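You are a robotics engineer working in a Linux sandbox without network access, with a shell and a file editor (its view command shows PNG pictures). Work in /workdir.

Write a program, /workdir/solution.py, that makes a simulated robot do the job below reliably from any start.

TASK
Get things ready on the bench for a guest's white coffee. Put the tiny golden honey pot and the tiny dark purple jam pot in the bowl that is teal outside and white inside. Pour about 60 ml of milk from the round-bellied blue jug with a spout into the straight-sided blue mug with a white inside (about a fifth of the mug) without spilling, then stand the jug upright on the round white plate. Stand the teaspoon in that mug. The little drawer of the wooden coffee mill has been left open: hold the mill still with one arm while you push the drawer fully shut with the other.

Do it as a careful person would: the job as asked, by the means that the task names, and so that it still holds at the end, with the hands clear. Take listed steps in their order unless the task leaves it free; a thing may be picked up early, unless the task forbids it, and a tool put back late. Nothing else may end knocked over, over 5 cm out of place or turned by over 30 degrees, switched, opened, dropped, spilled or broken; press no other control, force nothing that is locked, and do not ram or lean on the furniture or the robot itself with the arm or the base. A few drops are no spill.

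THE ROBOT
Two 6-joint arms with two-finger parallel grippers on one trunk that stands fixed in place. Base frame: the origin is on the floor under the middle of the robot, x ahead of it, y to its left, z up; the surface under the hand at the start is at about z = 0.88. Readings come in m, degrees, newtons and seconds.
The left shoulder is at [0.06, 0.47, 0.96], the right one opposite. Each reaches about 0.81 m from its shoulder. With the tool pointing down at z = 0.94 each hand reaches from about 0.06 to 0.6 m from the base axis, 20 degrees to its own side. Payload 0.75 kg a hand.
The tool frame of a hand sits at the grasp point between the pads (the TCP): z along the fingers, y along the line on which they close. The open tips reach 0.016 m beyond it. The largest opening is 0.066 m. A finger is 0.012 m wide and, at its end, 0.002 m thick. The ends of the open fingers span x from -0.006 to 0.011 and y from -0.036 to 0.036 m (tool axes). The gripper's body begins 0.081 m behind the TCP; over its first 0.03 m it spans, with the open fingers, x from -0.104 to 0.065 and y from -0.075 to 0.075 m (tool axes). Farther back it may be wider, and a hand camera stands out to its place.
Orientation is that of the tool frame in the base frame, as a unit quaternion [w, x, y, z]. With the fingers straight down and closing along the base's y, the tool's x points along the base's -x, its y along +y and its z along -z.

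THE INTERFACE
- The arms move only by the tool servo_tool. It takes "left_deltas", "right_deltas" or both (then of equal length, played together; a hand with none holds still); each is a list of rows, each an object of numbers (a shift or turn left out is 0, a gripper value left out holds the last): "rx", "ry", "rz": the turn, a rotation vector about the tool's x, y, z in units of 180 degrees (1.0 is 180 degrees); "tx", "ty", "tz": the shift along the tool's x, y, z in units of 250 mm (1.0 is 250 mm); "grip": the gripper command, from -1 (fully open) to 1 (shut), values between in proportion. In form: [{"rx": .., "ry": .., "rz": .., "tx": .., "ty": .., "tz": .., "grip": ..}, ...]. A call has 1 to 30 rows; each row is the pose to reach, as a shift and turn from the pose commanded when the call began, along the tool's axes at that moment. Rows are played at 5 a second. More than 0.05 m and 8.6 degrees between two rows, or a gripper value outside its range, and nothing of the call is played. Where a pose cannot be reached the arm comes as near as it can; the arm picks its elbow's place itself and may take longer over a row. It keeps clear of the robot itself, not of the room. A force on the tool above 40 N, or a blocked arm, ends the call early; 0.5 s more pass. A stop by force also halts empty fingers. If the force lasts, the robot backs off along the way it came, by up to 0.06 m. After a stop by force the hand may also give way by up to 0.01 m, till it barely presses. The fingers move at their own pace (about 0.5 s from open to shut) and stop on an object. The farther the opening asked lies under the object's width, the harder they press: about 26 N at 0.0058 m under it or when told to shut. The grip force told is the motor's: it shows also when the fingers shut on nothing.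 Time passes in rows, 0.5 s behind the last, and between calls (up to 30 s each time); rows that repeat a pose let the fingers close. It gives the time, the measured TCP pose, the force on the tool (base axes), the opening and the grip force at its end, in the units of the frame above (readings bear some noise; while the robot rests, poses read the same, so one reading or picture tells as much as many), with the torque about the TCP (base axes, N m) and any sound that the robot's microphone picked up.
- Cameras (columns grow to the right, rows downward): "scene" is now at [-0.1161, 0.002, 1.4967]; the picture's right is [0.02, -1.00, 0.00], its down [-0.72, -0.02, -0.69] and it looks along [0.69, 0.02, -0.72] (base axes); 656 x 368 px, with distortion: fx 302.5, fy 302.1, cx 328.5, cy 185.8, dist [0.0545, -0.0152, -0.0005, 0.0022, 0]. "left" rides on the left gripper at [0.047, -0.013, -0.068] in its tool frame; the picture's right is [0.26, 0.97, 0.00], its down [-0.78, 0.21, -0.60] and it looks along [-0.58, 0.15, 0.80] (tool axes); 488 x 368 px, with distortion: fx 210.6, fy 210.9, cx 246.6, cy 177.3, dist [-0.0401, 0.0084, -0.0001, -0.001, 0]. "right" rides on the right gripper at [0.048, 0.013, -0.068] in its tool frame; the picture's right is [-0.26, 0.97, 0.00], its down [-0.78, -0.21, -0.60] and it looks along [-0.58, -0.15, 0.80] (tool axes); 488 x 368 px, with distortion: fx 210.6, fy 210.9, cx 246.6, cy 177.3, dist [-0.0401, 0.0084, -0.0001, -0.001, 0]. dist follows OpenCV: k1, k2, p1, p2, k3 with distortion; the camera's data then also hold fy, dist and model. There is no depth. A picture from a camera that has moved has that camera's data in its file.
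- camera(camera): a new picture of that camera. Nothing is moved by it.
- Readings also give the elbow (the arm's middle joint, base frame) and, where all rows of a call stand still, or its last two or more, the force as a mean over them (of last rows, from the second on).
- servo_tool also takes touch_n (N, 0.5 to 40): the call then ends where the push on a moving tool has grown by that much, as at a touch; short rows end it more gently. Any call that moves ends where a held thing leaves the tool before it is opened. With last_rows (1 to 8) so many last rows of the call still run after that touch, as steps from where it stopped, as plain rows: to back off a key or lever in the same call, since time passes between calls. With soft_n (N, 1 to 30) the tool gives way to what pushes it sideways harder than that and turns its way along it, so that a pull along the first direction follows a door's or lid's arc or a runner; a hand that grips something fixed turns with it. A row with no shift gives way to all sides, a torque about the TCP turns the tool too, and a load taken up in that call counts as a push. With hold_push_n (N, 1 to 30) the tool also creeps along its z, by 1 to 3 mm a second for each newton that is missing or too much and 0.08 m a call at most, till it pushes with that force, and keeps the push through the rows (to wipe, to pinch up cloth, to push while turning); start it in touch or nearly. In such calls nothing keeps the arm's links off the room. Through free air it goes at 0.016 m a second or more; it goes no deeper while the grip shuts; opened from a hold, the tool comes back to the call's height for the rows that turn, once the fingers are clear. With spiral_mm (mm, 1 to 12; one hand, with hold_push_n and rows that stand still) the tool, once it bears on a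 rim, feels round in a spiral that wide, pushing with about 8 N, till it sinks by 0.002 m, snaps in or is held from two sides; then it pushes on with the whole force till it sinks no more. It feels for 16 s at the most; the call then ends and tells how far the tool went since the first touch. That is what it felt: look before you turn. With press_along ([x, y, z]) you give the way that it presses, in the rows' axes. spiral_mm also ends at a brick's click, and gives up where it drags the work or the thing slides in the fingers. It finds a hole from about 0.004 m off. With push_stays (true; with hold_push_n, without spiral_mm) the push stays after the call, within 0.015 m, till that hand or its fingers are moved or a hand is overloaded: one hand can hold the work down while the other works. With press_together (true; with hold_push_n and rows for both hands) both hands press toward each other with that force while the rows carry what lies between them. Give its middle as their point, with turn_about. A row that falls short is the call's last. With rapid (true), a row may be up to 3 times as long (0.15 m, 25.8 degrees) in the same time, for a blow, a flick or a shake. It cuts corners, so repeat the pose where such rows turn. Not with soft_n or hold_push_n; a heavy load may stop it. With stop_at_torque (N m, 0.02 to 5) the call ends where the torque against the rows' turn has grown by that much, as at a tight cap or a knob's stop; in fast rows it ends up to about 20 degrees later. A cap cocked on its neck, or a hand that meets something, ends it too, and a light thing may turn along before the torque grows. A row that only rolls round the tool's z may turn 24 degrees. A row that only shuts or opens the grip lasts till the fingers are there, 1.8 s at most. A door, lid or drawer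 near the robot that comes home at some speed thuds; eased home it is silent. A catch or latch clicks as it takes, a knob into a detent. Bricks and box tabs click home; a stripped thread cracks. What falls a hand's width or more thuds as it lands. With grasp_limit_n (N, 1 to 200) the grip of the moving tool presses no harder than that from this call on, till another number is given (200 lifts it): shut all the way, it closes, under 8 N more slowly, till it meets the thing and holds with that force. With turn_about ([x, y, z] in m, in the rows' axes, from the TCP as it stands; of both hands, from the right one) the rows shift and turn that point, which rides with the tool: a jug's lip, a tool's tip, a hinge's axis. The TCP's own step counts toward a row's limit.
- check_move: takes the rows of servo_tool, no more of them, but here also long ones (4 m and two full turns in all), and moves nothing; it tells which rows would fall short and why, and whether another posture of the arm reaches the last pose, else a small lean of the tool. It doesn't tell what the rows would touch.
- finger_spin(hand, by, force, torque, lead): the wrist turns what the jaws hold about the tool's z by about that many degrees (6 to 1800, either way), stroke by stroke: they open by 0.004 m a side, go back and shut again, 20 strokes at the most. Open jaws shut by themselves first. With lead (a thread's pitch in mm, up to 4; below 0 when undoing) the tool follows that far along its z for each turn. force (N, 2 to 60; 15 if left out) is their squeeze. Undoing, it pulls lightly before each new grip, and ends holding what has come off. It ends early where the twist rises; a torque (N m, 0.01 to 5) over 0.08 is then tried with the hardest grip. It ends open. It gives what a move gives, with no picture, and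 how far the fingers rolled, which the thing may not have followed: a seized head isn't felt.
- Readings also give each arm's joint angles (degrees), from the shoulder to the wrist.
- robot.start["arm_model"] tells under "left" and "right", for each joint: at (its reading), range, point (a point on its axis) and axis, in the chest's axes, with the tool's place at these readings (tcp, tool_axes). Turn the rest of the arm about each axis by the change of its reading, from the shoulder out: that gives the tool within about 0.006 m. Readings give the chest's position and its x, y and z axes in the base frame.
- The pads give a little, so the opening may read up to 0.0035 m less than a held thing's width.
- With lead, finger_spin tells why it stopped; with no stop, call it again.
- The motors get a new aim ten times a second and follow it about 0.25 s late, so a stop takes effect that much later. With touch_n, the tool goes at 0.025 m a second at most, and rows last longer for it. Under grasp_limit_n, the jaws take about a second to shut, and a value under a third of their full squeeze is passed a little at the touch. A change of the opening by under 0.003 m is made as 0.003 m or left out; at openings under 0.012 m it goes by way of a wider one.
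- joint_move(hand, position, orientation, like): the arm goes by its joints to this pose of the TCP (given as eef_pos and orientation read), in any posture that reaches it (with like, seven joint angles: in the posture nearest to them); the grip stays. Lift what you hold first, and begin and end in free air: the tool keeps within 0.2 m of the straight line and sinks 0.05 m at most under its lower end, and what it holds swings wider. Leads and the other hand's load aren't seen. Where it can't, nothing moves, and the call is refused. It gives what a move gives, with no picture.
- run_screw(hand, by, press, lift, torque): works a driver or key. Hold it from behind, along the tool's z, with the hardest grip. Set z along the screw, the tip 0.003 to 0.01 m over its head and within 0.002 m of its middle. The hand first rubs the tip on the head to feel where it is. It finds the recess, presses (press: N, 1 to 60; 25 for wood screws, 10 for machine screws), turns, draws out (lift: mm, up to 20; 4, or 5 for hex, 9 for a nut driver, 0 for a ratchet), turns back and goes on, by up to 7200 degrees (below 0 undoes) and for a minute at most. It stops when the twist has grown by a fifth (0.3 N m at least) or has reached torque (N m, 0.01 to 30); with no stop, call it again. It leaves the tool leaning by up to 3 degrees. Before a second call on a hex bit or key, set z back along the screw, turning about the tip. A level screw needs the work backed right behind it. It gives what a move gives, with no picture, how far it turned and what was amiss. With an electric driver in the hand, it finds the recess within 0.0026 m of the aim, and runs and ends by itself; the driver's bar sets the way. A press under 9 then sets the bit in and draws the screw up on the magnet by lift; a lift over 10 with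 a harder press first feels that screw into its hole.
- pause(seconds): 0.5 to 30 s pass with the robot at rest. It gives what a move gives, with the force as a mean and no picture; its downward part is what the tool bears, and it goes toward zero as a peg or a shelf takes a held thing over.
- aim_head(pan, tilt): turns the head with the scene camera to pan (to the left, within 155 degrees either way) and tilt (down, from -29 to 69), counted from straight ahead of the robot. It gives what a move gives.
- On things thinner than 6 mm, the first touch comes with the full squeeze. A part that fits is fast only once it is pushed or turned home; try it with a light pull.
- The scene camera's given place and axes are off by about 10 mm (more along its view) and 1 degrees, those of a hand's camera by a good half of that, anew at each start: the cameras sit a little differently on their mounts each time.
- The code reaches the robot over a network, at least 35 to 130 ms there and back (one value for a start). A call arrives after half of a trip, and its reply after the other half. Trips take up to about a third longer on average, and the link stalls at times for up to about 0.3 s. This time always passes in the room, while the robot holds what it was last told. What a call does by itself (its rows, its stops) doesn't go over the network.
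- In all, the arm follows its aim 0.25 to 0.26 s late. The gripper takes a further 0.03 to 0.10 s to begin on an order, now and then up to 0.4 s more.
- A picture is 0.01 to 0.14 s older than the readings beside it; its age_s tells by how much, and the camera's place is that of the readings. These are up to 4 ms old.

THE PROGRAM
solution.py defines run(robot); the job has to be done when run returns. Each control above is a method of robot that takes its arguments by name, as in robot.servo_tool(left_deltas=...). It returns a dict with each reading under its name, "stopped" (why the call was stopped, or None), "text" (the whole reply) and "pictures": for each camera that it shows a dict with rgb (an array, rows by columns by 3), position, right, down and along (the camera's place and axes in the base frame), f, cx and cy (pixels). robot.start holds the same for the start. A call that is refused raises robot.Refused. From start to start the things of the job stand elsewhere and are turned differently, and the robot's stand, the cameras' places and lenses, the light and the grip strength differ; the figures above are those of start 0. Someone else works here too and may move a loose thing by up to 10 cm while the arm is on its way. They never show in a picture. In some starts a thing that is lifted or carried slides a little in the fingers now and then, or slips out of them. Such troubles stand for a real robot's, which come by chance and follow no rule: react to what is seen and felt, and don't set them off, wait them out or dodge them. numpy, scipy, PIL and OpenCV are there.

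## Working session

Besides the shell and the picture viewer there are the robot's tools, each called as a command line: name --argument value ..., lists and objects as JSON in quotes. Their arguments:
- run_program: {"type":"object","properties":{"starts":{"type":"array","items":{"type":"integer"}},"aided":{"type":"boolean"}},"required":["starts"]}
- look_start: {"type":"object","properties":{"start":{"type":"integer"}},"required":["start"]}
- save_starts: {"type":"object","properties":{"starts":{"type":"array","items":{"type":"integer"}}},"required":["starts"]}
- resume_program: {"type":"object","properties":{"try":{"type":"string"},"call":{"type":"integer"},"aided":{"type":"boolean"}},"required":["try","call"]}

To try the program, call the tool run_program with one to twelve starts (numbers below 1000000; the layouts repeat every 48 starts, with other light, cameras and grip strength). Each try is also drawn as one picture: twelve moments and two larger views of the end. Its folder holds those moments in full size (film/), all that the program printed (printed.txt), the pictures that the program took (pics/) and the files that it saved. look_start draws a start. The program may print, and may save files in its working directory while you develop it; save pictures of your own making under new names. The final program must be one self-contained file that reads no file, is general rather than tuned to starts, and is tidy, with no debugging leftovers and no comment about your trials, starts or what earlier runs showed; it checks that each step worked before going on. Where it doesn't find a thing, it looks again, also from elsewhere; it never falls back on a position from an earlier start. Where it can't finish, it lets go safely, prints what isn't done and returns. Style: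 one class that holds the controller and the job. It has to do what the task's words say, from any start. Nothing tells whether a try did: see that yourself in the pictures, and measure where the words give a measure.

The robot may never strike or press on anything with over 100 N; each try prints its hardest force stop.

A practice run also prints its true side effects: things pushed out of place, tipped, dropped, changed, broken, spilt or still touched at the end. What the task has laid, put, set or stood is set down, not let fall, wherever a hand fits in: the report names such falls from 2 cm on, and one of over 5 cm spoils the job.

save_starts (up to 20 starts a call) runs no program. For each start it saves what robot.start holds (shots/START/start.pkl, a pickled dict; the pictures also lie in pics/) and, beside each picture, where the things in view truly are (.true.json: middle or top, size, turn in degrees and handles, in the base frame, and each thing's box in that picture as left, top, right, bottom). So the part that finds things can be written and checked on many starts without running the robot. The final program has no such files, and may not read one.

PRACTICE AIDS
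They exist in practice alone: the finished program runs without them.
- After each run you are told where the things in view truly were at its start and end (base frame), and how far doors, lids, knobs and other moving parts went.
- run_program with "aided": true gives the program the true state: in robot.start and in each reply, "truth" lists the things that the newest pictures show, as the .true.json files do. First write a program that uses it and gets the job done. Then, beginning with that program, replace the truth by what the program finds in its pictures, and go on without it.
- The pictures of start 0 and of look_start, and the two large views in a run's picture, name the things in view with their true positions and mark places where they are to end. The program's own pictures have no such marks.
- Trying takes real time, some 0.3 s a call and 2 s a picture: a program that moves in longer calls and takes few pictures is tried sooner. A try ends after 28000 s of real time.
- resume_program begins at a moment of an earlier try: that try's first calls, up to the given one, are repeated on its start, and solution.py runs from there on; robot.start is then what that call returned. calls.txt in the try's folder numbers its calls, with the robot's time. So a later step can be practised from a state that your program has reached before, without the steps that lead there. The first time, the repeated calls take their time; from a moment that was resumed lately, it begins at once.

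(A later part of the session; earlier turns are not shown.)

```bash
cd /workdir/dev; cat src/c_vision.py
```

```text
    # ------------------------------------------------------------------ pictures

    def colour_maps(self, camera, rgb):
        """How much each pixel is of each colour, judged against the colour of the bench."""
        logs = np.log(cv2.GaussianBlur(rgb.astype(np.float32), (0, 0), 0.7) + 4)
        tone = np.dstack([logs[..., 0] - logs[..., 1], logs[..., 2] - logs[..., 1], logs[..., 1]])
        bench = self.bench_colour.get(camera, np.array([0.33, -0.54, 4.7]))
        some = tone[::4, ::4].reshape(-1, 3)
        for window in (1,) if camera in self.bench_colour else (2, 1.5, 1):
            alike = (np.abs(some - bench) < (0.07 * window, 0.13 * window, 0.7)).all(1)
            if alike.mean() > 0.05:
                bench = np.median(some[alike], 0)
        self.bench_colour.setdefault(camera, bench)
        red, blue, light = cv2.split(tone - bench.astype(np.float32))
        maps = {"blue": ramp(blue - np.clip(-1.6 * red, 0, 0.55), 0.08, 0.22) * ramp(red, 0.2, 0.08),
                "teal": ramp(red, -0.33, -0.45) * ramp(blue, 0.75, 0.6) * ramp(blue, 0, 0.15),
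                "gold": ramp(blue + 0.7 * np.maximum(red, 0), -0.12, -0.32) * ramp(red, -0.3, -0.15)}
        maps["white"] = (ramp(blue, 0.16, 0.3) * ramp(red, -0.05, -0.15) * ramp(light, -1.0, -0.6)
                         * (1 - maps["blue"]) * (1 - maps["teal"]))
        maps["wood"] = ramp(red, 0.1, 0.2) * (1 - maps["gold"])
        maps["purple"] = maps["wood"] * ramp(blue, -0.25, 0) * ramp(light, -0.6, -0.9)
        maps["dark"] = ramp(light, -0.6, -1.1) * ramp(red, 0.3, 0.15) * ramp(blue, 0.85, 0.7)
        maps["bench"] = ramp(np.abs(red + 0.5 * blue), 0.14, 0.07) * ramp(np.abs(blue - 0.05), 0.33, 0.2)
        small = cv2.medianBlur(np.ascontiguousarray(rgb[::2, ::2]), 11 if camera == "scene" else 41)
        odd = logs - np.log(cv2.resize(small, rgb.shape[1::-1]).astype(np.float32) + 4)
        odd = np.hypot(2.5 * np.maximum(odd[..., 2] - odd[..., 0], 0), np.maximum(np.abs(odd[..., 1]) - 0.2, 0))
        maps["steel"] = np.maximum(ramp(odd, 0.2, 0.55), 1 - maps["bench"])
        return maps

    def view(self, camera, picture=None):
        """Take a picture and prepare it for fitting."""
        if picture is None:
            picture = self.robot.camera(camera=camera)["pictures"][camera]
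        given = np.eye(4)
        given[:3] = np.array([picture[key] for key in ("right", "down", "along", "position")]).T
        given[:3, :3] = Rotation.from_matrix(given[:3, :3]).as_matrix()
        if camera in HANDS:
            q = self.joints(camera)
            given = self.mount[camera] = np.linalg.inv(self.read_tool(camera, q)) @ given
            travel = min(1.0, np.abs(q - self.last_view.get(camera, q)).max() / (20 * DEG) + 0.2)
            self.loosen(camera + " base", 0.7 * travel, 0.1 * travel)
            self.last_view[camera] = q
        rgb = picture["rgb"]
        view = Record(camera=camera, given=given, lens=picture, size=rgb.shape[:2],
                      maps=self.colour_maps(camera, rgb),
                      shade=np.sqrt(cv2.GaussianBlur(rgb.astype(np.float32), (0, 0), 0.6) + 2) / 4)
        self.aim(view)
        self.calibrate(view)
        return view

    def camera_pose(self, view):
        pose = view.given @ nudge(self.state[self.slot[view.camera]])
        return self.tool(view.camera) @ pose if view.camera in HANDS else pose

    def aim(self, view):
        """Bring a view's camera pose up to date with the calibration."""
        view.pose = self.camera_pose(view)
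        view.back = np.linalg.inv(view.pose)

    @staticmethod
    def project(view, points):
        x, y, z = moved(view.back, points).T
        x, y = x / np.maximum(z, 0.01), y / np.maximum(z, 0.01)
        lens = view.lens
        k1, k2, p1, p2 = lens.get("dist", np.zeros(4))[:4]
        square = np.minimum(x * x + y * y, 3)
        gain = 1 + k1 * square + k2 * square ** 2 + 2 * (p1 * y + p2 * x)
        return np.c_[lens["cx"] + lens["f"] * (x * gain + p2 * square),
                     lens["cy"] + lens.get("fy", lens["f"]) * (y * gain + p1 * square)]

    @staticmethod
    def sample(image, pixels):
        pixels = pixels.astype(np.float32)
        return cv2.remap(image, pixels[..., 0], pixels[..., 1], cv2.INTER_LINEAR)

    def hulls(self, view, name, pose, pieces=None):
        """The picture outlines of a thing's convex pieces."""
        result, eye = [], (view.pose - pose)[:3, 3] @ pose[:3, :3]
        for colour, points in self.things[name].pieces if pieces is None else pieces:
            edge_on = np.ptp(points[:, 2]) == 0 and eye[2] - points[0, 2] < 0.2 * np.hypot(*eye[:2])
            points = moved(pose, points)
            if edge_on or moved(view.back, points)[:, 2].min() < 0.012:
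                colour = "any"
            pixels = self.project(view, points)
            corners = cv2.convexHull(pixels.astype(np.float32), returnPoints=False)[:, 0]
            pixels = pixels[corners]
            if (pixels.max(0) > 0).all() and (pixels.min(0) < view.size[::-1]).all():
                if moved(view.back, points)[:, 2].max() > 0.02:
                    result.append(Record(name=name, colour=colour, points=points[corners], pixels=pixels))
        return result

    def finger_hulls(self, view, side):
        """The outlines of a finger in its own hand's camera: the tip, and the rest as a screen."""
        tip = [[-2.3, 0, 16], [7.5, 0, 16], [7.5, 1, 16], [-2.3, 1, 16]]
        middle = [[-8.3, 0, -15], [10, 0, -15], [14.4, 12.7, -15], [-8, 12.7, -15]]
        root = [[-18, -1, -55], [16, -1, -55], [27, 32, -55], [-18, 32, -55]]
        pieces = [(colour, (np.array(points) * MM + (0, self.width(view.camera) / 2, 0)) * (1, side, 1))
                  for colour, points in (("dark", tip + middle), ("any", middle + root))]
        return self.hulls(view, "fingers", self.tool(view.camera), pieces)

    @staticmethod
    def paint(hulls, size, origin=0.0, scale=1.0):
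        labels = np.full(size, -1, np.int16)
        for i, hull in enumerate(hulls):
            cv2.fillConvexPoly(labels, np.int32((hull.pixels - origin) * scale * 8), i, shift=3)
        return labels

    def screen(self, view, fingers=True):
        """The pixels that the robot's own parts may hide."""
        hidden = np.zeros(view.size, np.uint8)
        for hand in HANDS:
            if hand != view.camera:
                centres, radii = self.arm_balls(hand, self.joints(hand), self.width(hand))
                depths = moved(view.back, centres)[:, 2]
                for pixel, depth, radius in zip(self.project(view, centres), depths, radii):
                    if depth > 0.04:
                        cv2.circle(hidden, tuple(map(int, pixel)), int(view.lens["f"] * (1.15 * radius + 0.003) / depth), 1, -1)
            elif fingers:
                own = self.paint(self.finger_hulls(view, 1) + self.finger_hulls(view, -1), view.size)
                hidden |= cv2.dilate(np.uint8(own >= 0), np.ones((9, 9)))
        return hidden > 0

    def range_to(self, view, name, pose):
        """A thing's distance from the camera, for the order of drawing; flat things go first."""
        if name == "drawer":
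            pose = pose @ shift(y=-0.05)
        far = np.linalg.norm(pose[:2, 3] - view.pose[:2, 3])
        under = {"plate": 1.0, "bowl": 0.06, "spoon": 0.05}.get(name, 0.0)
        return -1.0 if self.things[name].holder in HANDS else far + under

    def scenery(self, view, names):
        """The outlines of these things from far to near, each with its range."""
        hulls = []
        for name in names:
            pose = self.pose(name)
            for hull in self.hulls(view, name, pose):
                hull.range = self.range_to(view, name, pose)
                hulls.append(hull)
        return sorted(hulls, key=lambda hull: -hull.range)

    def ranges(self, view, names):
        """For each pixel, the range of the nearest of these things."""
        hulls = self.scenery(view, names)
        return np.array([hull.range for hull in hulls] + [9.0], np.float32)[self.paint(hulls, view.size)]

    def match(self, view, hulls, reach, hidden):
        """Slide outlines over the picture to where they fit best.

        Gives the step in pixels, a score up to 1, the share and the pixels in sight, and the pixels explained.
        """
        coloured = [hull for hull in hulls if hull.colour != "any"]
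        nothing = Record(step=np.zeros(2), score=0.0, share=0.0, area=0.0, explained=0.0)
        if not coloured:
            return nothing
        pixels = np.concatenate([hull.pixels for hull in coloured])
        low, high = np.maximum(pixels.min(0), -150), np.minimum(pixels.max(0), np.add(view.size[::-1], 150))
        area = min(np.prod(high - low), 2 * sum(cv2.contourArea(np.float32(hull.pixels)) for hull in coloured))
        scale = min(1.0, 36 / np.sqrt(area + 1))
        origin, size, pad = low - 5 / scale, np.int32((high - low) * scale + 11), int(np.ceil(reach * scale))
        colours = np.array([hull.colour for hull in hulls] + ["none"])[self.paint(hulls, size[::-1], origin, scale)]
        body = (colours != "none") & (colours != "any")
        if not body.any():
            return nothing
        window = np.c_[np.eye(2) * scale, pad - origin * scale]

        def cut(image):
            return cv2.warpAffine(image, window, tuple(size + 2 * pad))

        def total(image, mask):
            return cv2.matchTemplate(image, np.float32(mask), cv2.TM_CCORR)

        clear = cut(np.uint8(~hidden)).astype(np.float32)
        score, weights, explained = 0.0, 0.0, 0.0
        for colour in np.unique(colours[body]):
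            inside = colours == colour
            around = (cv2.dilate(np.uint8(inside), np.ones((7, 7))) > 0) & ~inside & (colours != "any")
            amount = cut(view.maps[colour]) * clear
            found, visible = total(amount, inside), total(clear, inside)
            stray = (total(amount, around) + 0.03 * around.sum()) / (total(clear, around) + 0.06 * around.sum() + 1e-3)
            weight = inside.sum() ** 0.25
            score += weight * (found / (visible + 0.05 * inside.sum()) - stray)
            weights += weight
            explained += 2.5 * found - visible
        best = np.unravel_index(np.argmax(score), score.shape)
        in_sight = total(clear, body)[best]
        return Record(step=(np.array(best[::-1]) - pad) / scale, score=1.1 * score[best] / weights,
                      share=in_sight / body.sum(), area=in_sight / scale ** 2, explained=explained[best] / scale ** 2)

    def outline(self, view, hulls, hidden):
        """Points along the visible colour borders: hull, place in the room, pixel and normal."""
        labels = self.paint(hulls, view.size)
        colours = np.unique([hull.colour for hull in hulls] + ["none"], return_inverse=True)[1]
        rows = [np.zeros((0, 8))]
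        for i, hull in enumerate(hulls):
            if hull.colour == "any":
                continue
            sides = np.roll(hull.pixels, -1, 0) - hull.pixels
            lengths = np.hypot(*sides.T) + 1e-9
            marks = np.r_[0, np.cumsum(lengths)]
            along = np.arange(1.5, marks[-1], 3.0)
            side = np.searchsorted(marks, along) - 1
            share = ((along - marks[side]) / lengths[side])[:, None]
            pixels = hull.pixels[side] + sides[side] * share
            normals = sides[side][:, ::-1] * (1, -1) / lengths[side, None]
            points = hull.points[side] * (1 - share) + np.roll(hull.points, -1, 0)[side] * share
            found = np.c_[np.full(len(side), i), points, pixels, normals]
            found = found[((pixels > 4) & (pixels < np.add(view.size[::-1], -5))).all(1)]
            inner, outer = (tuple(np.int32(found[:, 4:6] + found[:, 6:] * step + 0.5).T[::-1]) for step in (-1, 1.6))
            rows.append(found[(colours[labels[inner]] == colours[i]) & (colours[labels[outer]] != colours[i])
                              & (labels[outer] < i) & ~hidden[outer]])
        rows = np.concatenate(rows)
        return rows[:, 0].astype(int), rows[:, 1:4], rows[:, 4:6], rows[:, 6:]

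    def edges(self, view, colours, pixels, normals, reach):
        """Along each normal, the nearby edge where the colour ends, and the trust in it."""
        steps = np.arange(-reach - 3, reach + 3.1, 0.5)
        lines = pixels[:, None] + normals[:, None] * steps[:, None]
        shade = sum(self.sample(view.shade, lines + side * normals[:, None, ::-1] * (1, -1)) for side in (-1, 0, 1)) / 3
        slope = np.linalg.norm(shade[:, 8:-4] - shade[:, 4:-8], axis=2)
        amount = np.zeros(lines.shape[:2])
        for colour in np.unique(colours):
            amount[colours == colour] = self.sample(view.maps[colour], lines[colours == colour])
        sums = np.cumsum(amount, 1)
        drop = (sums[:, 5:-7] - sums[:, :-12] - sums[:, 12:] + sums[:, 7:-5]) / 5
        steps, rows = steps[6:-6], np.arange(len(pixels))
        merit = np.minimum(slope, 1.5) * np.clip(drop + 0.15, 0, 0.7) * np.exp(-0.8 * (steps / reach) ** 2)
        best = np.clip(merit.argmax(1), 1, len(steps) - 2)
        for _ in range(2):
            best = np.clip(best + np.argmax([slope[rows, best + k] for k in (-1, 0, 1)], 0) - 1, 1, len(steps) - 2)
        before, peak, after = (slope[rows, best + k] for k in (-1, 0, 1))
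        offset = steps[best] + 0.25 * np.clip((before - after) / np.minimum(before - 2 * peak + after, -1e-6), -1, 1)
        return pixels + normals * offset[:, None], ramp(peak, 0.15, 0.5) * ramp(drop[rows, best], 0.02, 0.35)

    def slopes(self, view, names, points, normals):
        """How far points of things move along their picture normals with each entry of the state."""
        here = self.project(view, points)
        push = np.stack([((self.project(view, points + step * 1e-5) - here) * normals).sum(1) for step in np.eye(3)], 1) / 1e-5
        push = np.c_[push, np.cross(points, push)]
        result = -push @ self.sensitivity(lambda: self.camera_pose(view), self.blocks_of(view.camera))
        for name in np.unique(names):
            if name == "fingers":
                own = self.sensitivity(lambda: self.tool(view.camera), self.blocks_of(view.camera))
            else:
                own = self.sensitivity(lambda: self.pose(name), self.blocks_of(name))
            result[names == name] += push[names == name] @ own
        return result

    def correct(self, view, prior, slopes, misses, weights, tolerance):
        """Robust Kalman step from the prior state; gives the new covariance and what is still missed."""
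        misses = misses + slopes @ (self.state - prior)
        step = self.state - prior
        for width in (4, 2, 1.3, 1, 1):
            trust = weights / (1 + ((misses - slopes @ step) / (tolerance * width)) ** 2)
            gain = np.eye(len(prior)) + self.covariance @ (slopes.T @ (slopes * trust[:, None]))
            step = np.linalg.solve(gain, self.covariance @ (slopes.T @ (trust * misses)))
        self.state = prior + step
        self.aim(view)
        return np.linalg.solve(gain, self.covariance), misses - slopes @ step

    def spot(self, view, names):
        """Match things near where they are expected: their marks in the picture, and those that are gone."""
        hidden = self.screen(view, fingers="fingers" not in names)
        ranges = self.ranges(view, self.known())
        marks, gone = [], []
        for name in names:
            if name == "fingers":
                groups = [(self.finger_hulls(view, side), hidden) for side in (1, -1)]
            else:
                hulls = self.scenery(view, ["mill", "drawer"] if name == "mill" else [name])
                groups = [(hulls, hidden | (ranges < min(hull.range for hull in hulls) - 1e-4))] if hulls else []
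            for hulls, covered in groups:
                if not hulls:
                    continue
                point = np.mean([hull.points.mean(0) for hull in hulls[:1 if name == "fingers" else None]], 0)
                slopes = self.slopes(view, np.array([name] * 2), np.array([point] * 2), np.eye(2))
                reach = np.clip(3 * np.sqrt(np.diag(slopes @ self.covariance @ slopes.T).max()) + 3, 5, 50)
                fit = self.match(view, hulls, reach, covered)
                if (fit.share > 0.3 or fit.area > 5000) and fit.score > 0.38:
                    size = np.ptp(np.concatenate([hull.pixels for hull in hulls]), axis=0).min()
                    marks.append(Record(name=name, slopes=slopes, step=fit.step, score=fit.score,
                                        spread=(1.5 + 0.03 * min(size, 150)) / fit.share))
                elif fit.share > 0.6 and fit.score < 0.25:
                    gone.append(name)
                self.debug("spot", view, name, fit.step.round(), round(fit.score, 2), round(fit.share, 2), round(reach))
        return marks, gone

    def fit(self, view, marks, prior):
        """Move the state from the prior to the marks and on to the edges; gives its covariance and how well things fit."""
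        self.state = prior.copy()
        spread = np.repeat([mark.spread for mark in marks], 2)
        self.correct(view, prior, np.concatenate([mark.slopes for mark in marks]),
                     np.concatenate([mark.step for mark in marks]), spread ** -2, 2 * spread)
        spotted = [mark.name for mark in marks]
        spotted += ["drawer"] * ("mill" in spotted)
        hidden = self.screen(view, fingers="fingers" not in spotted)
        for reach in (8, 4, 3):
            if "fingers" in spotted:
                hulls = self.finger_hulls(view, 1) + self.finger_hulls(view, -1)
            else:
                hulls = self.scenery(view, [name for name in self.known() if name not in view.gone])
            for hull in hulls:
                hull.colour = hull.colour if hull.name in spotted else "any"
            index, points, pixels, normals = self.outline(view, hulls, hidden)
            if len(index) < 8:
                self.state = prior
                return self.covariance, {}
            owners, colours = (np.array([getattr(hull, key) for hull in hulls])[index] for key in ("name", "colour"))
            found, trust = self.edges(view, colours, pixels, normals, reach)
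            noise = np.hypot(0.4, 0.4 * MM * view.lens["f"] / moved(view.back, points)[:, 2])
            names, group, counts = np.unique(owners, return_inverse=True, return_counts=True)
            weights = trust * np.minimum(0.5, 14 / counts[group]) / noise ** 2
            covariance, left = self.correct(view, prior, self.slopes(view, owners, points, normals),
                                            ((found - self.project(view, points)) * normals).sum(1),
                                            weights, noise * (0.5 + reach / 4))
        shares = np.bincount(group, (trust > 0.2) & (np.abs(left) < 2 * noise + 0.5)) / counts
        return (covariance + covariance.T) / 2, dict(zip(names[counts > 8].tolist(), shares[counts > 8]))

    def register(self, view, names=None):
        """Fit the expected things to a view and update the state; notes which were seen or are gone."""
        if names is None:
            names = [name for name in self.known() if self.things[name].holder in (None,) + HANDS]
        prior = self.state.copy()
        self.aim(view)
        marks, view.gone = self.spot(view, names)
        view.seen = {}
        while marks:
            covariance, seen = self.fit(view, marks, prior)
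            misfits = [mark for mark in marks if seen.get(mark.name, 1) < np.clip(1 - mark.score, 0.2, 0.35)]
            if not misfits:
                self.covariance, view.seen = covariance, seen
                break
            worst = min(misfits, key=lambda mark: mark.score)
            marks, self.state = [mark for mark in marks if mark is not worst], prior
            view.gone.append(worst.name)
        self.aim(view)
        self.debug("register", view)
        return view

    def calibrate(self, view):
        """Find where a hand's camera sits from its open fingers, unless that is known or they fit badly."""
        if view.camera in self.uncalibrated and self.width(view.camera) > 0.9 * OPEN:
            state, covariance = self.state.copy(), self.covariance.copy()
            if self.register(view, ["fingers"]).seen.get("fingers", 0) > 0.75:
                self.uncalibrated.remove(view.camera)
            else:
                self.state, self.covariance = state, covariance
                self.aim(view)

    def others(self, name):
        return [other for other in self.known() if name not in (other, self.things[other].holder)]

    def misleading(self, view, name):
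        """The pixels that tell nothing about a thing: the robot's, and those of things that look alike."""
        self.aim(view)
        alike = [other for other in self.others(name) if name == "spoon" or {name, other} == {"jug", "mug"}]
        return self.screen(view) | (cv2.dilate(np.uint8(self.ranges(view, alike) < 9), np.ones((5, 5))) > 0)

    def trial(self, views, name):
        """A function that matches a standing thing to the views at a place and heading, and tells how it fits."""
        thing = self.things[name]
        pieces = thing.pieces[:6] if name == "mill" else thing.pieces
        if name == "mill":
            pieces = [("wood", moved(self.own_pose("drawer"), self.things["drawer"].pieces[0][1]))] + pieces
        covers = [(self.misleading(view, name), self.ranges(view, self.others(name))) for view in views]

        def attempt(place, angle, reach):
            pose = shift(place[0], place[1], BENCH) @ turn("z", angle)
            corners = moved(shift(place[0], place[1], BENCH + thing.blob[1] * MM), np.eye(3) * (MM, MM, 0))
            sums = np.array([0, 0, 0, 0, 1e-6])
            for view, (hidden, ranges) in zip(views, covers):
                here = self.project(view, corners)
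                per_metre = (here[:2] - here[2]).T / MM
                size = np.linalg.norm(per_metre) / 1.4 + 1
                fit = self.match(view, self.hulls(view, name, pose, pieces), min(reach * size, 60),
                                 hidden | (ranges < self.range_to(view, name, pose)))
                step = np.clip(np.linalg.lstsq(per_metre, fit.step, rcond=None)[0], -2 * reach, 2 * reach)
                weight = fit.share ** 2 * min(size / 400, 1.5)
                sums += weight * np.r_[step, fit.score, 0, 1]
                sums[3] += fit.explained / (size * thing.blob[2] * MM) ** 2
            score = sums[2] / (sums[4] + 0.15)
            return Record(place=place[:2] + sums[:2] / sums[4], angle=angle, score=score, explained=sums[3],
                          merit=sums[2] if name == "spoon" else score + 0.3 * sums[3])

        return attempt

    def stand(self, name, place, angle, doubt_mm=20):
        """Take a thing to be standing on the bench about there."""
        self.assume(name, shift(place[0], place[1], BENCH) @ turn("z", angle), (doubt_mm, doubt_mm, 0.2),
                    (0.05, 0.05, 12 if self.things[name].turns > 1 else 0))

    def set_drawer(self, gap):
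        self.assume("drawer", shift(y=-gap), (0, 2, 0), 0, holder="mill")

    def drawer_gap(self):
        return -self.own_pose("drawer")[1, 3]

    def measure_drawer(self, views):
        """Find the gap by which the drawer stands open, as the one that explains the views best."""
        mill, gaps, merits = self.pose("mill"), np.arange(0, DRAWER_TRAVEL, 0.003), []
        for gap in gaps:
            self.set_drawer(gap)
            merits.append(self.trial(views, "mill")(mill[:2, 3], heading_of(mill), 0).explained)
        self.debug("drawer", (np.array(merits) - max(merits)).round(2))
        self.set_drawer(gaps[np.argmax(merits)] + 0.003)
        for view in views:
            self.register(view, ["mill"])

    def blobs(self, views, name):
        """The likeliest places on the bench for a thing, by patches of its colour in the views."""
        colour, height, radius = self.things[name].blob
        xs, ys = np.arange(0.14, 0.72, 0.005), np.arange(-0.6, 0.62, 0.005)
        places = np.c_[grid(xs, ys).T, np.full(len(xs) * len(ys), BENCH + height * MM)]
        strength, weights = 0.0, 0.3
        for view in views:
            clear = np.float32(~self.misleading(view, name))
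            pixels = self.project(view, places).reshape(len(xs), len(ys), 2)
            amount, bench = (self.sample(view.maps[key] * clear, pixels) for key in (colour, "bench"))
            patch = cv2.GaussianBlur(amount, (0, 0), radius / 9) - cv2.GaussianBlur(amount, (0, 0), radius / 4)
            strength += patch * (cv2.GaussianBlur(bench, (0, 0), 7) ** 2 if radius < 30 else 1)
            weights += cv2.GaussianBlur(self.sample(clear, pixels), (0, 0), 2)
        strength /= weights
        peaks = ((strength >= cv2.dilate(strength, np.ones((7, 7)))) & (strength > 0.003)).ravel()
        places = places[peaks][np.argsort(-strength.ravel()[peaks])]
        return places[self.distance(places * (1, 1, 0) + (0, 0, BENCH + 0.012), self.others(name), clutter=False) > 0.008]

    def search(self, views, name):
        """Look for a thing standing anywhere on the bench; tells whether it was found."""
        thing, attempt, fits = self.things[name], self.trial(views, name), []
        for place in self.blobs(views, name)[:12 if thing.turns == 1 else 7]:
            angles = np.arange(0, thing.turns, 2) * 2 * np.pi / thing.turns
            fit = max((attempt(place, angle, 0.008 + 0.4 * thing.blob[2] * MM) for angle in angles), key=lambda f: f.merit)
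            angles = fit.angle + np.arange(-3, 4) * np.pi / thing.turns if thing.turns > 1 else angles
            fits.append(max((attempt(fit.place, angle, 0.006) for angle in angles), key=lambda f: f.merit))
            self.debug("candidate", name, round(fits[-1].score, 2), round(fits[-1].merit, 2), fits[-1].place.round(3), round(fits[-1].angle / DEG))
        best = max(fits, key=lambda f: f.score, default=None)
        if best is None or best.score < thing.sure:
            return False
        self.stand(name, best.place, best.angle)
        return True

    def orient(self, views, name):
        """Try all headings of a fitted thing on the views, and fit it anew if another is better."""
        pose, attempt = self.pose(name), self.trial(views, name)
        angles = heading_of(pose) + np.arange(36) * 10 * DEG
        merits = np.array([attempt(pose[:2, 3], angle, 0).explained for angle in angles])
        self.debug("orient", name, round(angles[0] / DEG), (merits - merits[0]).round(2))
        if merits.max() > merits[0] + 0.05:
            self.stand(name, pose[:2, 3], angles[merits.argmax()], 6)
            for view in views:
                self.register(view, [name])

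    def locate(self, views):
        """Find whatever is unknown or has moved, in a view of the head and views of the hands."""
        for name in self.register(views[0]).gone:
            self.things[name].pose = None
        lost = [name for name, thing in self.things.items() if thing.pose is None and thing.blob]
        large = [name for name in lost if self.things[name].blob[2] > 30]
        if "mill" in lost:
            self.set_drawer(0.75 * DRAWER_TRAVEL)
        for names, usable in ((large, views[:1]), (lost, views)):
            found = [name for name in names if self.things[name].pose is None and self.search(usable, name)]
            self.register(views[0], found)
            for view in views[1:]:
                self.register(view)
            for name in set(found) & set(large):
                if self.things[name].turns > 1:
                    self.orient(views, name)
        if "mill" in self.known():
            self.measure_drawer(views)
```

```bash
cd /workdir/dev; cat src/d_motion.py
```

```text
    # ------------------------------------------------------------------ clearance

    def arm_balls(self, hand, q, width):
        """Centres and radii of balls that cover an arm; the fingers' come first."""
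        base = self.base(hand)
        elbow, tool = self.links(base, q + self.state[self.slot[hand + " joints"]])
        finger = FINGER_BALLS + (0, width / 2, 0, 0)
        balls = np.r_[finger, finger * (1, -1, 1, 1), HAND_BALLS]
        along = np.arange(6)[:, None] / 6
        upper = base[:3, 3] + (elbow[..., None, :3, 3] - base[:3, 3]) * along[2:]
        centres = np.concatenate([moved(tool, balls[:, :3]), moved(elbow, along * (0, 0, FOREARM)), upper], -2)
        return centres, np.r_[balls[:, 3], np.array([60, 50, 40, 32, 32, 38, 35, 35, 40, 55]) * MM]

    def distance(self, points, names, clutter=True):
        """Distance from points to the named things and to the clutter on the bench."""
        result = np.full(points.shape[:-1], 1.0, np.float32)
        points = points.astype(np.float32)
        if clutter and self.clutter is not None:
            cells = np.clip(np.int32((points[..., :2] - self.clutter.origin) / self.clutter.cell + 0.5),
                            0, np.array(self.clutter.gap.shape) - 1)
            gap = self.clutter.gap[cells[..., 0], cells[..., 1]]
            result = np.hypot(gap, np.maximum(points[..., 2] - BENCH - self.clutter.height, 0))
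        for name in names:
            pose = self.pose(name).astype(np.float32)
            local = (points - pose[:3, 3]) @ pose[:3, :3]
            close = np.abs(local).max(-1) < (0.32 if name == "mill" else 0.19)
            x, y, z = local[close].T
            for cx, cy, hx, hy, rounding, low, high, wall in self.things[name].solids.astype(np.float32):
                side = np.hypot(np.maximum(np.abs(x - cx) - hx, 0), np.maximum(np.abs(y - cy) - hy, 0)) - rounding
                side = np.maximum(side, -side - wall) if wall else side
                rise = np.maximum(low - z, z - high)
                gap = np.hypot(np.maximum(side, 0), np.maximum(rise, 0)) + np.minimum(np.maximum(side, rise), 0)
                result[close] = np.minimum(result[close], gap)
        return result

    def map_clutter(self, view):
        """Mark the parts of the bench on which something other than the things of the job lies."""
        cell, origin = 0.005, np.array([0.1, -0.8])
        xs, ys = origin[0] + cell * np.arange(150), origin[1] + cell * np.arange(320)
        places = np.c_[grid(xs, ys).T, np.full(len(xs) * len(ys), BENCH + 0.02)]
        pixels = self.project(view, places).reshape(len(xs), len(ys), 2)
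        explained = cv2.dilate(np.uint8(self.ranges(view, self.known()) < 9), np.ones((9, 9))) > 0
        odd = self.sample(np.float32((view.maps["bench"] < 0.3) & ~explained & ~self.screen(view)), pixels) > 0.5
        self.bench_front = min([self.bench_front] + [self.pose(name)[0, 3] for name in self.known()
                                                     if self.things[name].holder is None])
        odd[xs < self.bench_front] = False
        odd = cv2.morphologyEx(np.uint8(odd), cv2.MORPH_OPEN, np.ones((4, 4)))
        self.clutter = Record(origin=origin, cell=cell, height=0.055,
                              gap=cv2.distanceTransform(1 - odd, cv2.DIST_L2, 5) * cell - 0.002)
        self.debug("clutter")

    def clearance(self, hand, poses, opening, load=None, near=(), later=()):
        """The smallest gap round an arm at each tool pose; a joint near its stop counts as a small gap.

        load is a held thing's name with its pose in the tool frame. The fingers and the load may
        touch what is named in near, which may include "bench". later holds tool poses at
        which the other arm is going to be, if not where it is.
        """
        q = self.solve(hand, poses)
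        reached = ~np.isnan(q[..., 0])
        result, q = np.full(reached.shape, -1.0), q[reached]
        if not len(q):
            return result
        centres, radii = self.arm_balls(hand, q, opening)
        count = 2 * len(FINGER_BALLS)
        if load is not None:
            balls = self.things[load[0]].balls
            centres = np.concatenate([moved((poses @ load[1])[reached], balls[:, :3]), centres], -2)
            radii, count = np.r_[balls[:, 3], radii], count + len(balls)
        names = [name for name in self.known()
                 if self.things[name].holder not in HANDS and (load is None or name != load[0])]
        gaps = np.c_[self.distance(centres[:, :count], [name for name in names if name not in near]),
                     self.distance(centres[:, count:], names)]
        above = centres[..., 2] - BENCH
        above[:, :count] += "bench" in near
        gaps = np.minimum(gaps, above) - radii
        other = HANDS[hand == "left"]
        for posture in self.solve(other, later) if len(later) else [self.joints(other)]:
            for centre, radius in zip(*self.arm_balls(other, posture, self.width(other))):
                if np.linalg.norm(centres[:, -12] - centre, axis=-1).min() < 0.45:
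                    gaps = np.minimum(gaps, np.linalg.norm(centres - centre, axis=-1) - radii - radius - 0.015)
        stops = np.minimum(q - JOINT_LOW, JOINT_HIGH - q) * (0.1, 0.1, 0.06, 0.1, 0.14, 0.1)
        result[reached] = np.minimum(gaps.min(-1), stops.min(-1))
        return result

    def load(self, hand):
        name = self.held(hand)
        return name and (name, self.own_pose(name))

    # ------------------------------------------------------------------ moving

    @staticmethod
    def line(start, goal, step=0.01):
        """Tool poses along the straight way, without its start."""
        length, angle = apart(start, goal)
        count = int(max(length, 0.16 * angle) / step) + 1
        shares = np.arange(1, count + 1)[:, None] / count
        poses = shift(*(start[:3, 3] + shares * (goal - start)[:3, 3]).T)
        swing = Rotation.from_matrix(goal[:3, :3] @ start[:3, :3].T).as_rotvec()
        poses[:, :3, :3] = Rotation.from_rotvec(shares * swing).as_matrix() @ start[:3, :3]
        return poses

    def route(self, hand, goal, upright=False):
        """A free way of the tool to a pose; with upright the tool turns about the vertical only."""
        start, load = self.tool(hand), self.load(hand)
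        opening = max(self.width(hand), self.opening[hand])
        ends = np.array([start, goal])
        end_gaps = self.clearance(hand, ends, opening, load)

        def passable(poses, margin):
            away = np.linalg.norm(poses[:, None, :3, 3] - ends[:, :3, 3], axis=-1)
            needed = np.minimum((end_gaps - 0.003 + 0.2 * away).min(1), margin)
            return self.clearance(hand, poses, opening, load) > np.maximum(needed, -0.03)

        def smooth(poses):
            return np.abs(np.diff(self.solve(hand, poses), axis=0)).max() < 25 * DEG

        nodes = np.array([start, goal, shift(z=0.06) @ start, shift(z=0.06) @ goal])
        for margin, count, scatter in ((0.025, 60, 1.0), (0.022, 300, 1.4), (0.018, 600, 1.8), (0.013, 800, 2.0),
                                       (0.008, 800, 2.5)):
            straight = self.line(start, goal, 0.003)
            picks = self.random.integers(len(straight), size=count)
            extra = straight[picks]
            swings = self.random.normal(size=(count, 3)) * scatter * ((0, 0, 0.5) if upright else (0.25, 0.25, 0.5))
            swings[:, 2] += 2 * np.pi * picks / len(straight) * self.random.choice((-1, 0, 0, 1), count) * (scatter > 1)
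            extra[:, :3, :3] = Rotation.from_rotvec(swings).as_matrix() @ extra[:, :3, :3]
            extra[:, :3, 3] += self.random.normal(size=(count, 3)) * scatter * 0.05 + (0, 0, 0.04 * scatter)
            extra[:, :2, 3] += (SHOULDER[hand] - extra[:, :3, 3])[:, :2] * self.random.random((count, 1)) * 0.1 * scatter
            nodes = np.concatenate([nodes, extra[passable(extra, margin) & (extra[:, 0, 3] > 0.16)]])
            lengths, angles = apart(nodes[:, None], nodes[None])
            q = self.solve(hand, nodes)
            strokes = np.nan_to_num(np.abs(q[:, None] - q).max(-1), nan=9.0)
            costs = np.maximum(lengths, 0.3 * angles) + 0.05 * strokes + 0.02
            costs[(strokes > 150 * DEG) | (angles > 170 * DEG)] = np.inf
            cleared = {}
            for _ in range(200):
                totals, before = dijkstra(costs, indices=1, return_predecessors=True)
                if np.isinf(totals[0]):
                    break
                path, node = [], 0
                while node != 1:
                    edge = (node, before[node])
                    if edge not in cleared:
                        poses = self.line(*nodes[list(edge)])
                        if not (smooth(np.r_[nodes[node][None], poses]) and passable(poses, margin).all()):
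                            costs[edge] = costs[edge[::-1]] = np.inf
                            break
                        cleared[edge] = poses
                    path.append(cleared[edge])
                    node = edge[1]
                else:
                    return np.concatenate(path)
        raise RuntimeError(f"the {hand} arm has no free way")

    def lag(self, hand, q, rising):
        """How far from their command friction and weight leave the joints, by the way they last turned."""
        elbow, tool = self.links(np.eye(4), q)
        lever = np.hypot(*(tool @ shift(z=-0.12))[:2, 3]) + 0.6 * np.hypot(*elbow[:2, 3])
        usual = np.where(rising, (-0.22, 0.15, 0, -0.22, -0.22, -0.22), (0.22, 0.5 + 3.5 * lever, 0.8, 0.22, 0.22, 0.22))
        return usual * DEG + np.where(rising, *self.trim[hand])

    def place_joints(self, hand, q):
        """Go to joint angles by the robot's own joint move, which also sets the command anew."""
        pose = self.read_tool(hand, q)
        self.now = self.robot.joint_move(
            hand=hand, position=pose[:3, 3].tolist(),
            orientation=np.roll(Rotation.from_matrix(pose[:3, :3]).as_quat(), 1).tolist(),
            like=np.insert(q * SENSE[hand] / DEG, 2, 0).tolist())
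        self.command[hand] = q

    def play(self, hand, commands):
        """Send joint commands as rows of tool poses.

        The friction of a stretched arm reads as a large force; after such a stop the rest goes at half the pace.
        """
        stops = 0
        while len(commands):
            part, commands = commands[:30], commands[30:]
            steps = np.linalg.inv(self.read_tool(hand, self.command[hand])) @ self.read_tool(hand, part)
            values = np.c_[steps[:, :3, 3] / 0.25, Rotation.from_matrix(steps[:, :3, :3]).as_rotvec() / np.pi,
                           np.full(len(part), 1 - 2 * self.opening[hand] / OPEN)]
            rows = [dict(zip(("tx", "ty", "tz", "rx", "ry", "rz", "grip"), row)) for row in values.tolist()]
            self.now = self.robot.servo_tool(**{hand + "_deltas": rows})
            self.command[hand], stopped = part[-1], self.now["stopped"]
            if stopped:
                q, stops = self.joints(hand), stops + 1
                self.place_joints(hand, q - self.lag(hand, q, self.rising[hand]))
                if "force" not in stopped or q[2] > 48 * DEG or stops > 2:
                    raise RuntimeError(f"the {hand} arm was stopped: {stopped}")
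                nearest = np.abs(part - self.command[hand]).max(1).argmin()
                rest = np.r_[self.command[hand][None], part[nearest:], commands]
                commands = np.stack([(rest[:-1] + rest[1:]) / 2, rest[1:]], 1).reshape(-1, 6)

    def follow(self, hand, path, pace=1.0, free=True):
        """Move along true tool poses, leading each joint by its lag; in free air the lag is learned."""
        wanted = self.solve(hand, path)
        if np.isnan(wanted).any():
            raise RuntimeError(f"the {hand} arm does not reach")
        commands, rising, anchor = [self.command[hand]], self.rising[hand], self.joints(hand)
        for q in wanted:
            moving = np.abs(q - anchor) > 0.1 * DEG
            rising, anchor = np.where(moving, q > anchor, rising), np.where(moving, q, anchor)
            commands.append(q - self.lag(hand, q, rising))
        commands = np.array(commands)
        given, true = self.read_tool(hand, commands), np.r_[self.tool(hand)[None], path]
        efforts = [np.abs(np.diff(commands, axis=0)).max(1) / (13 * DEG)]
        for poses, share in ((given, 1.0), (true, pace)):
            lengths, angles = apart(poses[1:], poses[:-1])
            efforts += [lengths / (0.045 * share), angles / (7.8 * DEG * share)]
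        efforts = np.r_[0, np.cumsum(np.max(efforts, 0) + 1e-6)]
        marks = np.linspace(0, efforts[-1], int(efforts[-1]) + 2)[1:]
        if len(marks) > 3:
            marks = np.r_[0.4 * marks[0], marks[:-1], 0.3 * marks[-2] + 0.7 * marks[-1], marks[-1]]
        self.rising[hand] = rising
        self.play(hand, np.array([np.interp(marks, efforts, joint) for joint in commands.T]).T)
        if free:
            misses = np.clip(self.joints(hand) - wanted[-1], -1.5 * DEG, 1.5 * DEG)
            self.trim[hand] = np.clip(self.trim[hand] + [misses * rising, misses * ~rising], -3.5 * DEG, 3.5 * DEG)

    def settle(self, hand, goal, tolerance):
        """Take out what is left between the tool and its goal; a stretched arm is allowed more."""
        tolerance += 0.0015 * ramp(self.joints(hand)[2], 60 * DEG, 35 * DEG)
        for _ in range(3):
            length, angle = apart(self.tool(hand), goal)
            if max(length, 0.08 * angle) < tolerance:
                break
            self.follow(hand, goal[None])
        self.debug("settle", hand, ((self.tool(hand) - goal)[:3, 3] / MM).round(1), (self.trim[hand] / DEG).round(1).tolist())

    def slide(self, hand, goal, pace, free=True):
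        """Move straight toward a tool pose."""
        self.follow(hand, self.line(self.tool(hand), goal, 0.003), pace, free)

    def reach(self, hand, goal, tolerance=0.0015):
        self.slide(hand, goal, 0.4)
        self.settle(hand, goal, tolerance)

    def withdraw(self, hand):
        """Draw the fingers back along themselves, as far as the arm can."""
        path = self.tool(hand) @ shift(z=-np.arange(1, 15) * 0.005)
        path = path[np.cumsum(np.isnan(self.solve(hand, path)[:, 0])) == 0]
        if len(path):
            self.follow(hand, path, 0.4, free=False)

    def travel(self, hand, goal, tolerance=0.008):
        """Move to a tool pose by a free way; the jug tips no more than it does at the ends, and goes gently."""
        load = self.held(hand)
        self.follow(hand, self.route(hand, goal, upright=load == "jug"), {None: 1.0, "jug": 0.5}.get(load, 0.75))
        self.settle(hand, goal, tolerance)

    def grip(self, hand, opening):
        self.opening[hand] = opening
        self.play(hand, self.command[hand][None])

    @staticmethod
    def lookout(hand, closer=0.0):
        """Where a hand waits: out of the head's sight, with its camera on the middle of the bench."""
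        side = 1 if hand == "left" else -1
        return shift(0.27, (0.36 - closer) * side, BENCH + 0.29) @ pointing((150 * closer - 62) * DEG * side, 18 * DEG)

    def park(self, hand, closer=0.0):
        """Go to the lookout; a hand with the jug goes near it and keeps the jug upright."""
        goal, load = self.lookout(hand, closer), self.load(hand)
        if load and load[0] == "jug":
            goals = self.tool_for("jug", shift(0.3, goal[1, 3], BENCH + 0.1) @ turn("z", np.arange(12) * 30 * DEG))
            goal = goals[self.merit(hand, goals, self.clearance(hand, goals, self.width(hand), load)).argmax()]
        if apart(self.tool(hand), goal)[0] > 0.05:
            self.travel(hand, goal, 0.05)
        if not load and self.opening[hand] < OPEN:
            self.grip(hand, OPEN)
```

```bash
cd /workdir/dev; cat src/e_handling.py
```

```text
    # ------------------------------------------------------------------ finding, picking and placing

    def glance(self, *needed):
        """Check the things' places with the head's camera, and survey the bench if anything is amiss."""
        if not set(needed) <= set(self.known()) or self.doubted or self.register(self.view("scene")).gone:
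            self.survey(*needed)

    def survey(self, *needed):
        """Bring the things' places up to date; look again, from elsewhere, for needed ones that are missing."""
        free = [hand for hand in HANDS if self.held(hand) is None]
        for pan, tilt, closer in ((0, 46, 0.0), (20, 50, 0.12), (-20, 50, 0.2)):
            for hand in HANDS:
                self.park(hand, closer * (hand in free))
            if np.abs(np.subtract(self.now["head pan, tilt"], (pan, tilt))).max() > 1:
                self.now = self.robot.aim_head(pan=pan, tilt=tilt)
            for name in self.doubted:
                self.things[name].pose = None
            self.doubted.clear()
            views = [self.view(camera) for camera in ["scene"] + free]
            self.locate(views)
            if self.known():
                self.map_clutter(views[0])
            self.debug("places")
            missing = [name for name in needed if name not in self.known()]
            if not missing:
                return
        raise RuntimeError("cannot find the " + " and the ".join(missing))

    def look(self, hand, name=None, doubt_mm=2.0, loads=True):
        """Fit a hand's near view to the thing that it goes for, and with loads anew to what the hands carry."""
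        if name is not None:
            self.loosen(name, (doubt_mm, doubt_mm, 0), (0, 0, doubt_mm / 3 * (self.things[name].turns > 1)))
        for load in filter(None, map(self.held, HANDS * loads)):
            self.loosen(load, 2, (1.5, 2.5, 1.5))
        view = self.register(self.view(hand))
        if name in view.gone:
            self.doubted.add(name)
            raise RuntimeError(f"the {name} is not where it was")
        return view

    def grasp_gaps(self, hand, poses, opening, near):
        """The least clearance at tool poses and on the way in to them."""
        gaps = self.clearance(hand, poses, opening, near=near)
        for back in (0.03, 0.065):
            good = gaps > 0
            gaps[good] = np.minimum(gaps[good], self.clearance(hand, poses[good] @ shift(z=-back), opening, near=near))
        return gaps

    def load_gaps(self, hand, name, grasps, stations, opening):
        """The least clearance of each grasp (rows) for each series (columns) of stations of the held thing."""
        gaps = np.ones((len(grasps), len(stations)))
        owns = np.broadcast_to(np.linalg.inv(grasps)[:, None], gaps.shape + (4, 4))
        for station in np.moveaxis(stations, 1, 0):
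            good = gaps > 0
            poses = (station @ grasps[:, None])[good]
            gaps[good] = np.minimum(gaps[good], self.clearance(hand, poses, opening, (name, owns[good])))
        return gaps

    def merit(self, hand, poses, gaps):
        """How good tool poses are: room enough, an elbow that isn't stretched and a short way there."""
        q = np.nan_to_num(self.solve(hand, poses), nan=-9.0)
        strokes = np.abs(q - self.joints(hand)).max(-1)
        return np.minimum(gaps, ROOM) - 0.001 * strokes - 0.012 * ramp(q[..., 2], 46 * DEG, 22 * DEG)

    def place_merits(self, hand, name, grasps, place):
        """The merit of each grasp (rows) for each of a place's goals (columns)."""
        goals = self.frame(place.holder) @ place.goals
        poses = goals @ grasps[:, None]
        gaps = self.load_gaps(hand, name, grasps, shift(z=place.above) @ goals[:, None], place.opening)
        free = gaps > 0
        gaps[free] = np.minimum(gaps[free], self.grasp_gaps(hand, poses[free], place.opening, (name, "bench")))
        return np.where(gaps > 0, self.merit(hand, poses, gaps) - place.costs, -1)

    def choose_grasp(self, name, grip, place):
        """The hand and grasp that suit best, both where a thing is and at the place where it is to go."""
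        options, poses = [], self.pose(name) @ grip.grasps
        for hand in HANDS:
            gaps = self.grasp_gaps(hand, poses, grip.opening, (name, "bench"))
            merits = np.where(gaps > 0, self.merit(hand, poses, gaps) - grip.costs, -1)
            best = np.argsort(-merits)[:30]
            merits = merits[best] + self.place_merits(hand, name, grip.grasps[best], place).max(1, initial=-1)
            options.append((merits.max(), hand, grip.grasps[best[merits.argmax()]]))
        merit, hand, grasp = max(options, key=lambda option: option[0])
        self.debug("note", "choose", name, hand, round(merit, 4), (grasp[:3, 2]).round(2), (grasp[:3, 0]).round(2))
        if merit < -0.5:
            raise RuntimeError(f"no hand has room to move the {name}")
        return hand, grasp

    def clasp(self, hand, name, grasp, grip):
        """Go in to a grasp by sight and close the fingers on the thing."""
        self.opening[hand] = grip.opening
        self.travel(hand, self.pose(name) @ grasp @ shift(z=-0.065))
        for back, doubt in ((0.03, 8.0), (0.0, 1.5)):
            self.look(hand, name, doubt)
            goal = self.pose(name) @ grasp @ shift(z=-back)
            aside = np.linalg.inv(self.tool(hand)) @ goal
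            if np.hypot(*aside[:2, 3]) > 0.003:
                self.reach(hand, goal @ shift(z=-aside[2, 3]), tolerance=0.002)
            self.reach(hand, goal)
        self.look(hand, name, 1.5)
        self.settle(hand, self.pose(name) @ grasp, 0.002)
        self.grip(hand, 0.0)
        self.least_width[hand] = grip.widths[0]
        self.debug("note", "gripped", name, self.width(hand), self.now[hand + "_gripper_force"])
        if not grip.widths[0] < self.width(hand) < grip.widths[1]:
            self.grip(hand, grip.opening)
            self.doubted.add(name)
            raise RuntimeError(f"the {name} is not between the fingers")

    def pick(self, hand, name, grasp, grip):
        """Take a thing, lift it off and see how it sits in the hand."""
        self.clasp(hand, name, grasp, grip)
        self.things[name].taken_from = self.pose(name)[:3, 3]
        self.assume(name, np.linalg.inv(self.tool(hand)) @ self.pose(name), (1, 2, 1), 1.5, holder=hand)
        self.slide(hand, shift(z=0.03) @ self.tool(hand), 0.3)
        self.check_load(hand)
        self.look(hand)

    def check_load(self, hand):
        if self.width(hand) < self.least_width[hand]:
            raise RuntimeError(f"the {self.held(hand)} has slipped out")

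    def tool_for(self, name, pose):
        """The tool pose that puts a held thing at a pose."""
        return pose @ np.linalg.inv(self.own_pose(name))

    def set_down(self, name, place):
        """Carry a held thing to the best of a place's goals, lower it by sight and let it go."""
        hand = self.things[name].holder
        merits = self.place_merits(hand, name, np.linalg.inv(self.own_pose(name))[None], place)[0]
        if merits.max(initial=-1) < -0.5:
            raise RuntimeError(f"there is no room to set the {name} down")

        def over(height):
            return self.tool_for(name, shift(z=height) @ self.frame(place.holder) @ place.goals[merits.argmax()])

        self.travel(hand, over(place.above))
        self.look(hand, place.holder, 8.0)
        self.settle(hand, over(place.above), 0.004)
        self.reach(hand, over(0.012), tolerance=0.003)
        self.look(hand, place.holder)
        self.settle(hand, over(0.012), 0.0015)
        self.check_load(hand)
        self.slide(hand, over(-0.002), 0.12, free=False)
        pose = np.linalg.inv(self.frame(place.holder)) @ self.pose(name)
        self.debug("note", "set down", name, (pose[:3, 3] / MM).round(1), pose[:3, 2].round(2))
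        self.grip(hand, place.opening)
        self.assume(name, pose, (3, 3, 1), (1, 1, 3), place.holder)
        self.withdraw(hand)

    def move(self, name, grip, place):
        """Take a thing, unless it is in a hand already, and set it down at a place."""
        if self.things[name].holder not in HANDS:
            hand, grasp = self.choose_grasp(name, grip, place)
            self.pick(hand, name, grasp, grip)
        hand = self.things[name].holder
        self.set_down(name, place)
        return hand

    def bench_place(self, name):
        """Free places on the bench round a thing; nearer ones cost less."""
        steps = np.arange(-3, 4) * 0.035
        x, y, heading = grid(steps, steps, np.arange(18) * 20 * DEG)
        thing = self.things[name]
        here, balls = thing.taken_from if thing.holder in HANDS else self.pose(name)[:3, 3], thing.balls
        goals = shift(here[0] + x, here[1] + y, BENCH) @ turn("z", heading)
        gaps = (self.distance(moved(goals, balls[:, :3]), self.others(name)) - balls[:, 3]).min(1)
        free = (gaps > 0.012) & (goals[:, 0, 3] > self.bench_front - 0.005)
        costs = 0.04 * np.hypot(x, y) + 0.004 * ramp(gaps, 0.03, 0.012)
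        return Record(holder=None, goals=goals[free], costs=costs[free], above=0.04, opening=OPEN)
```

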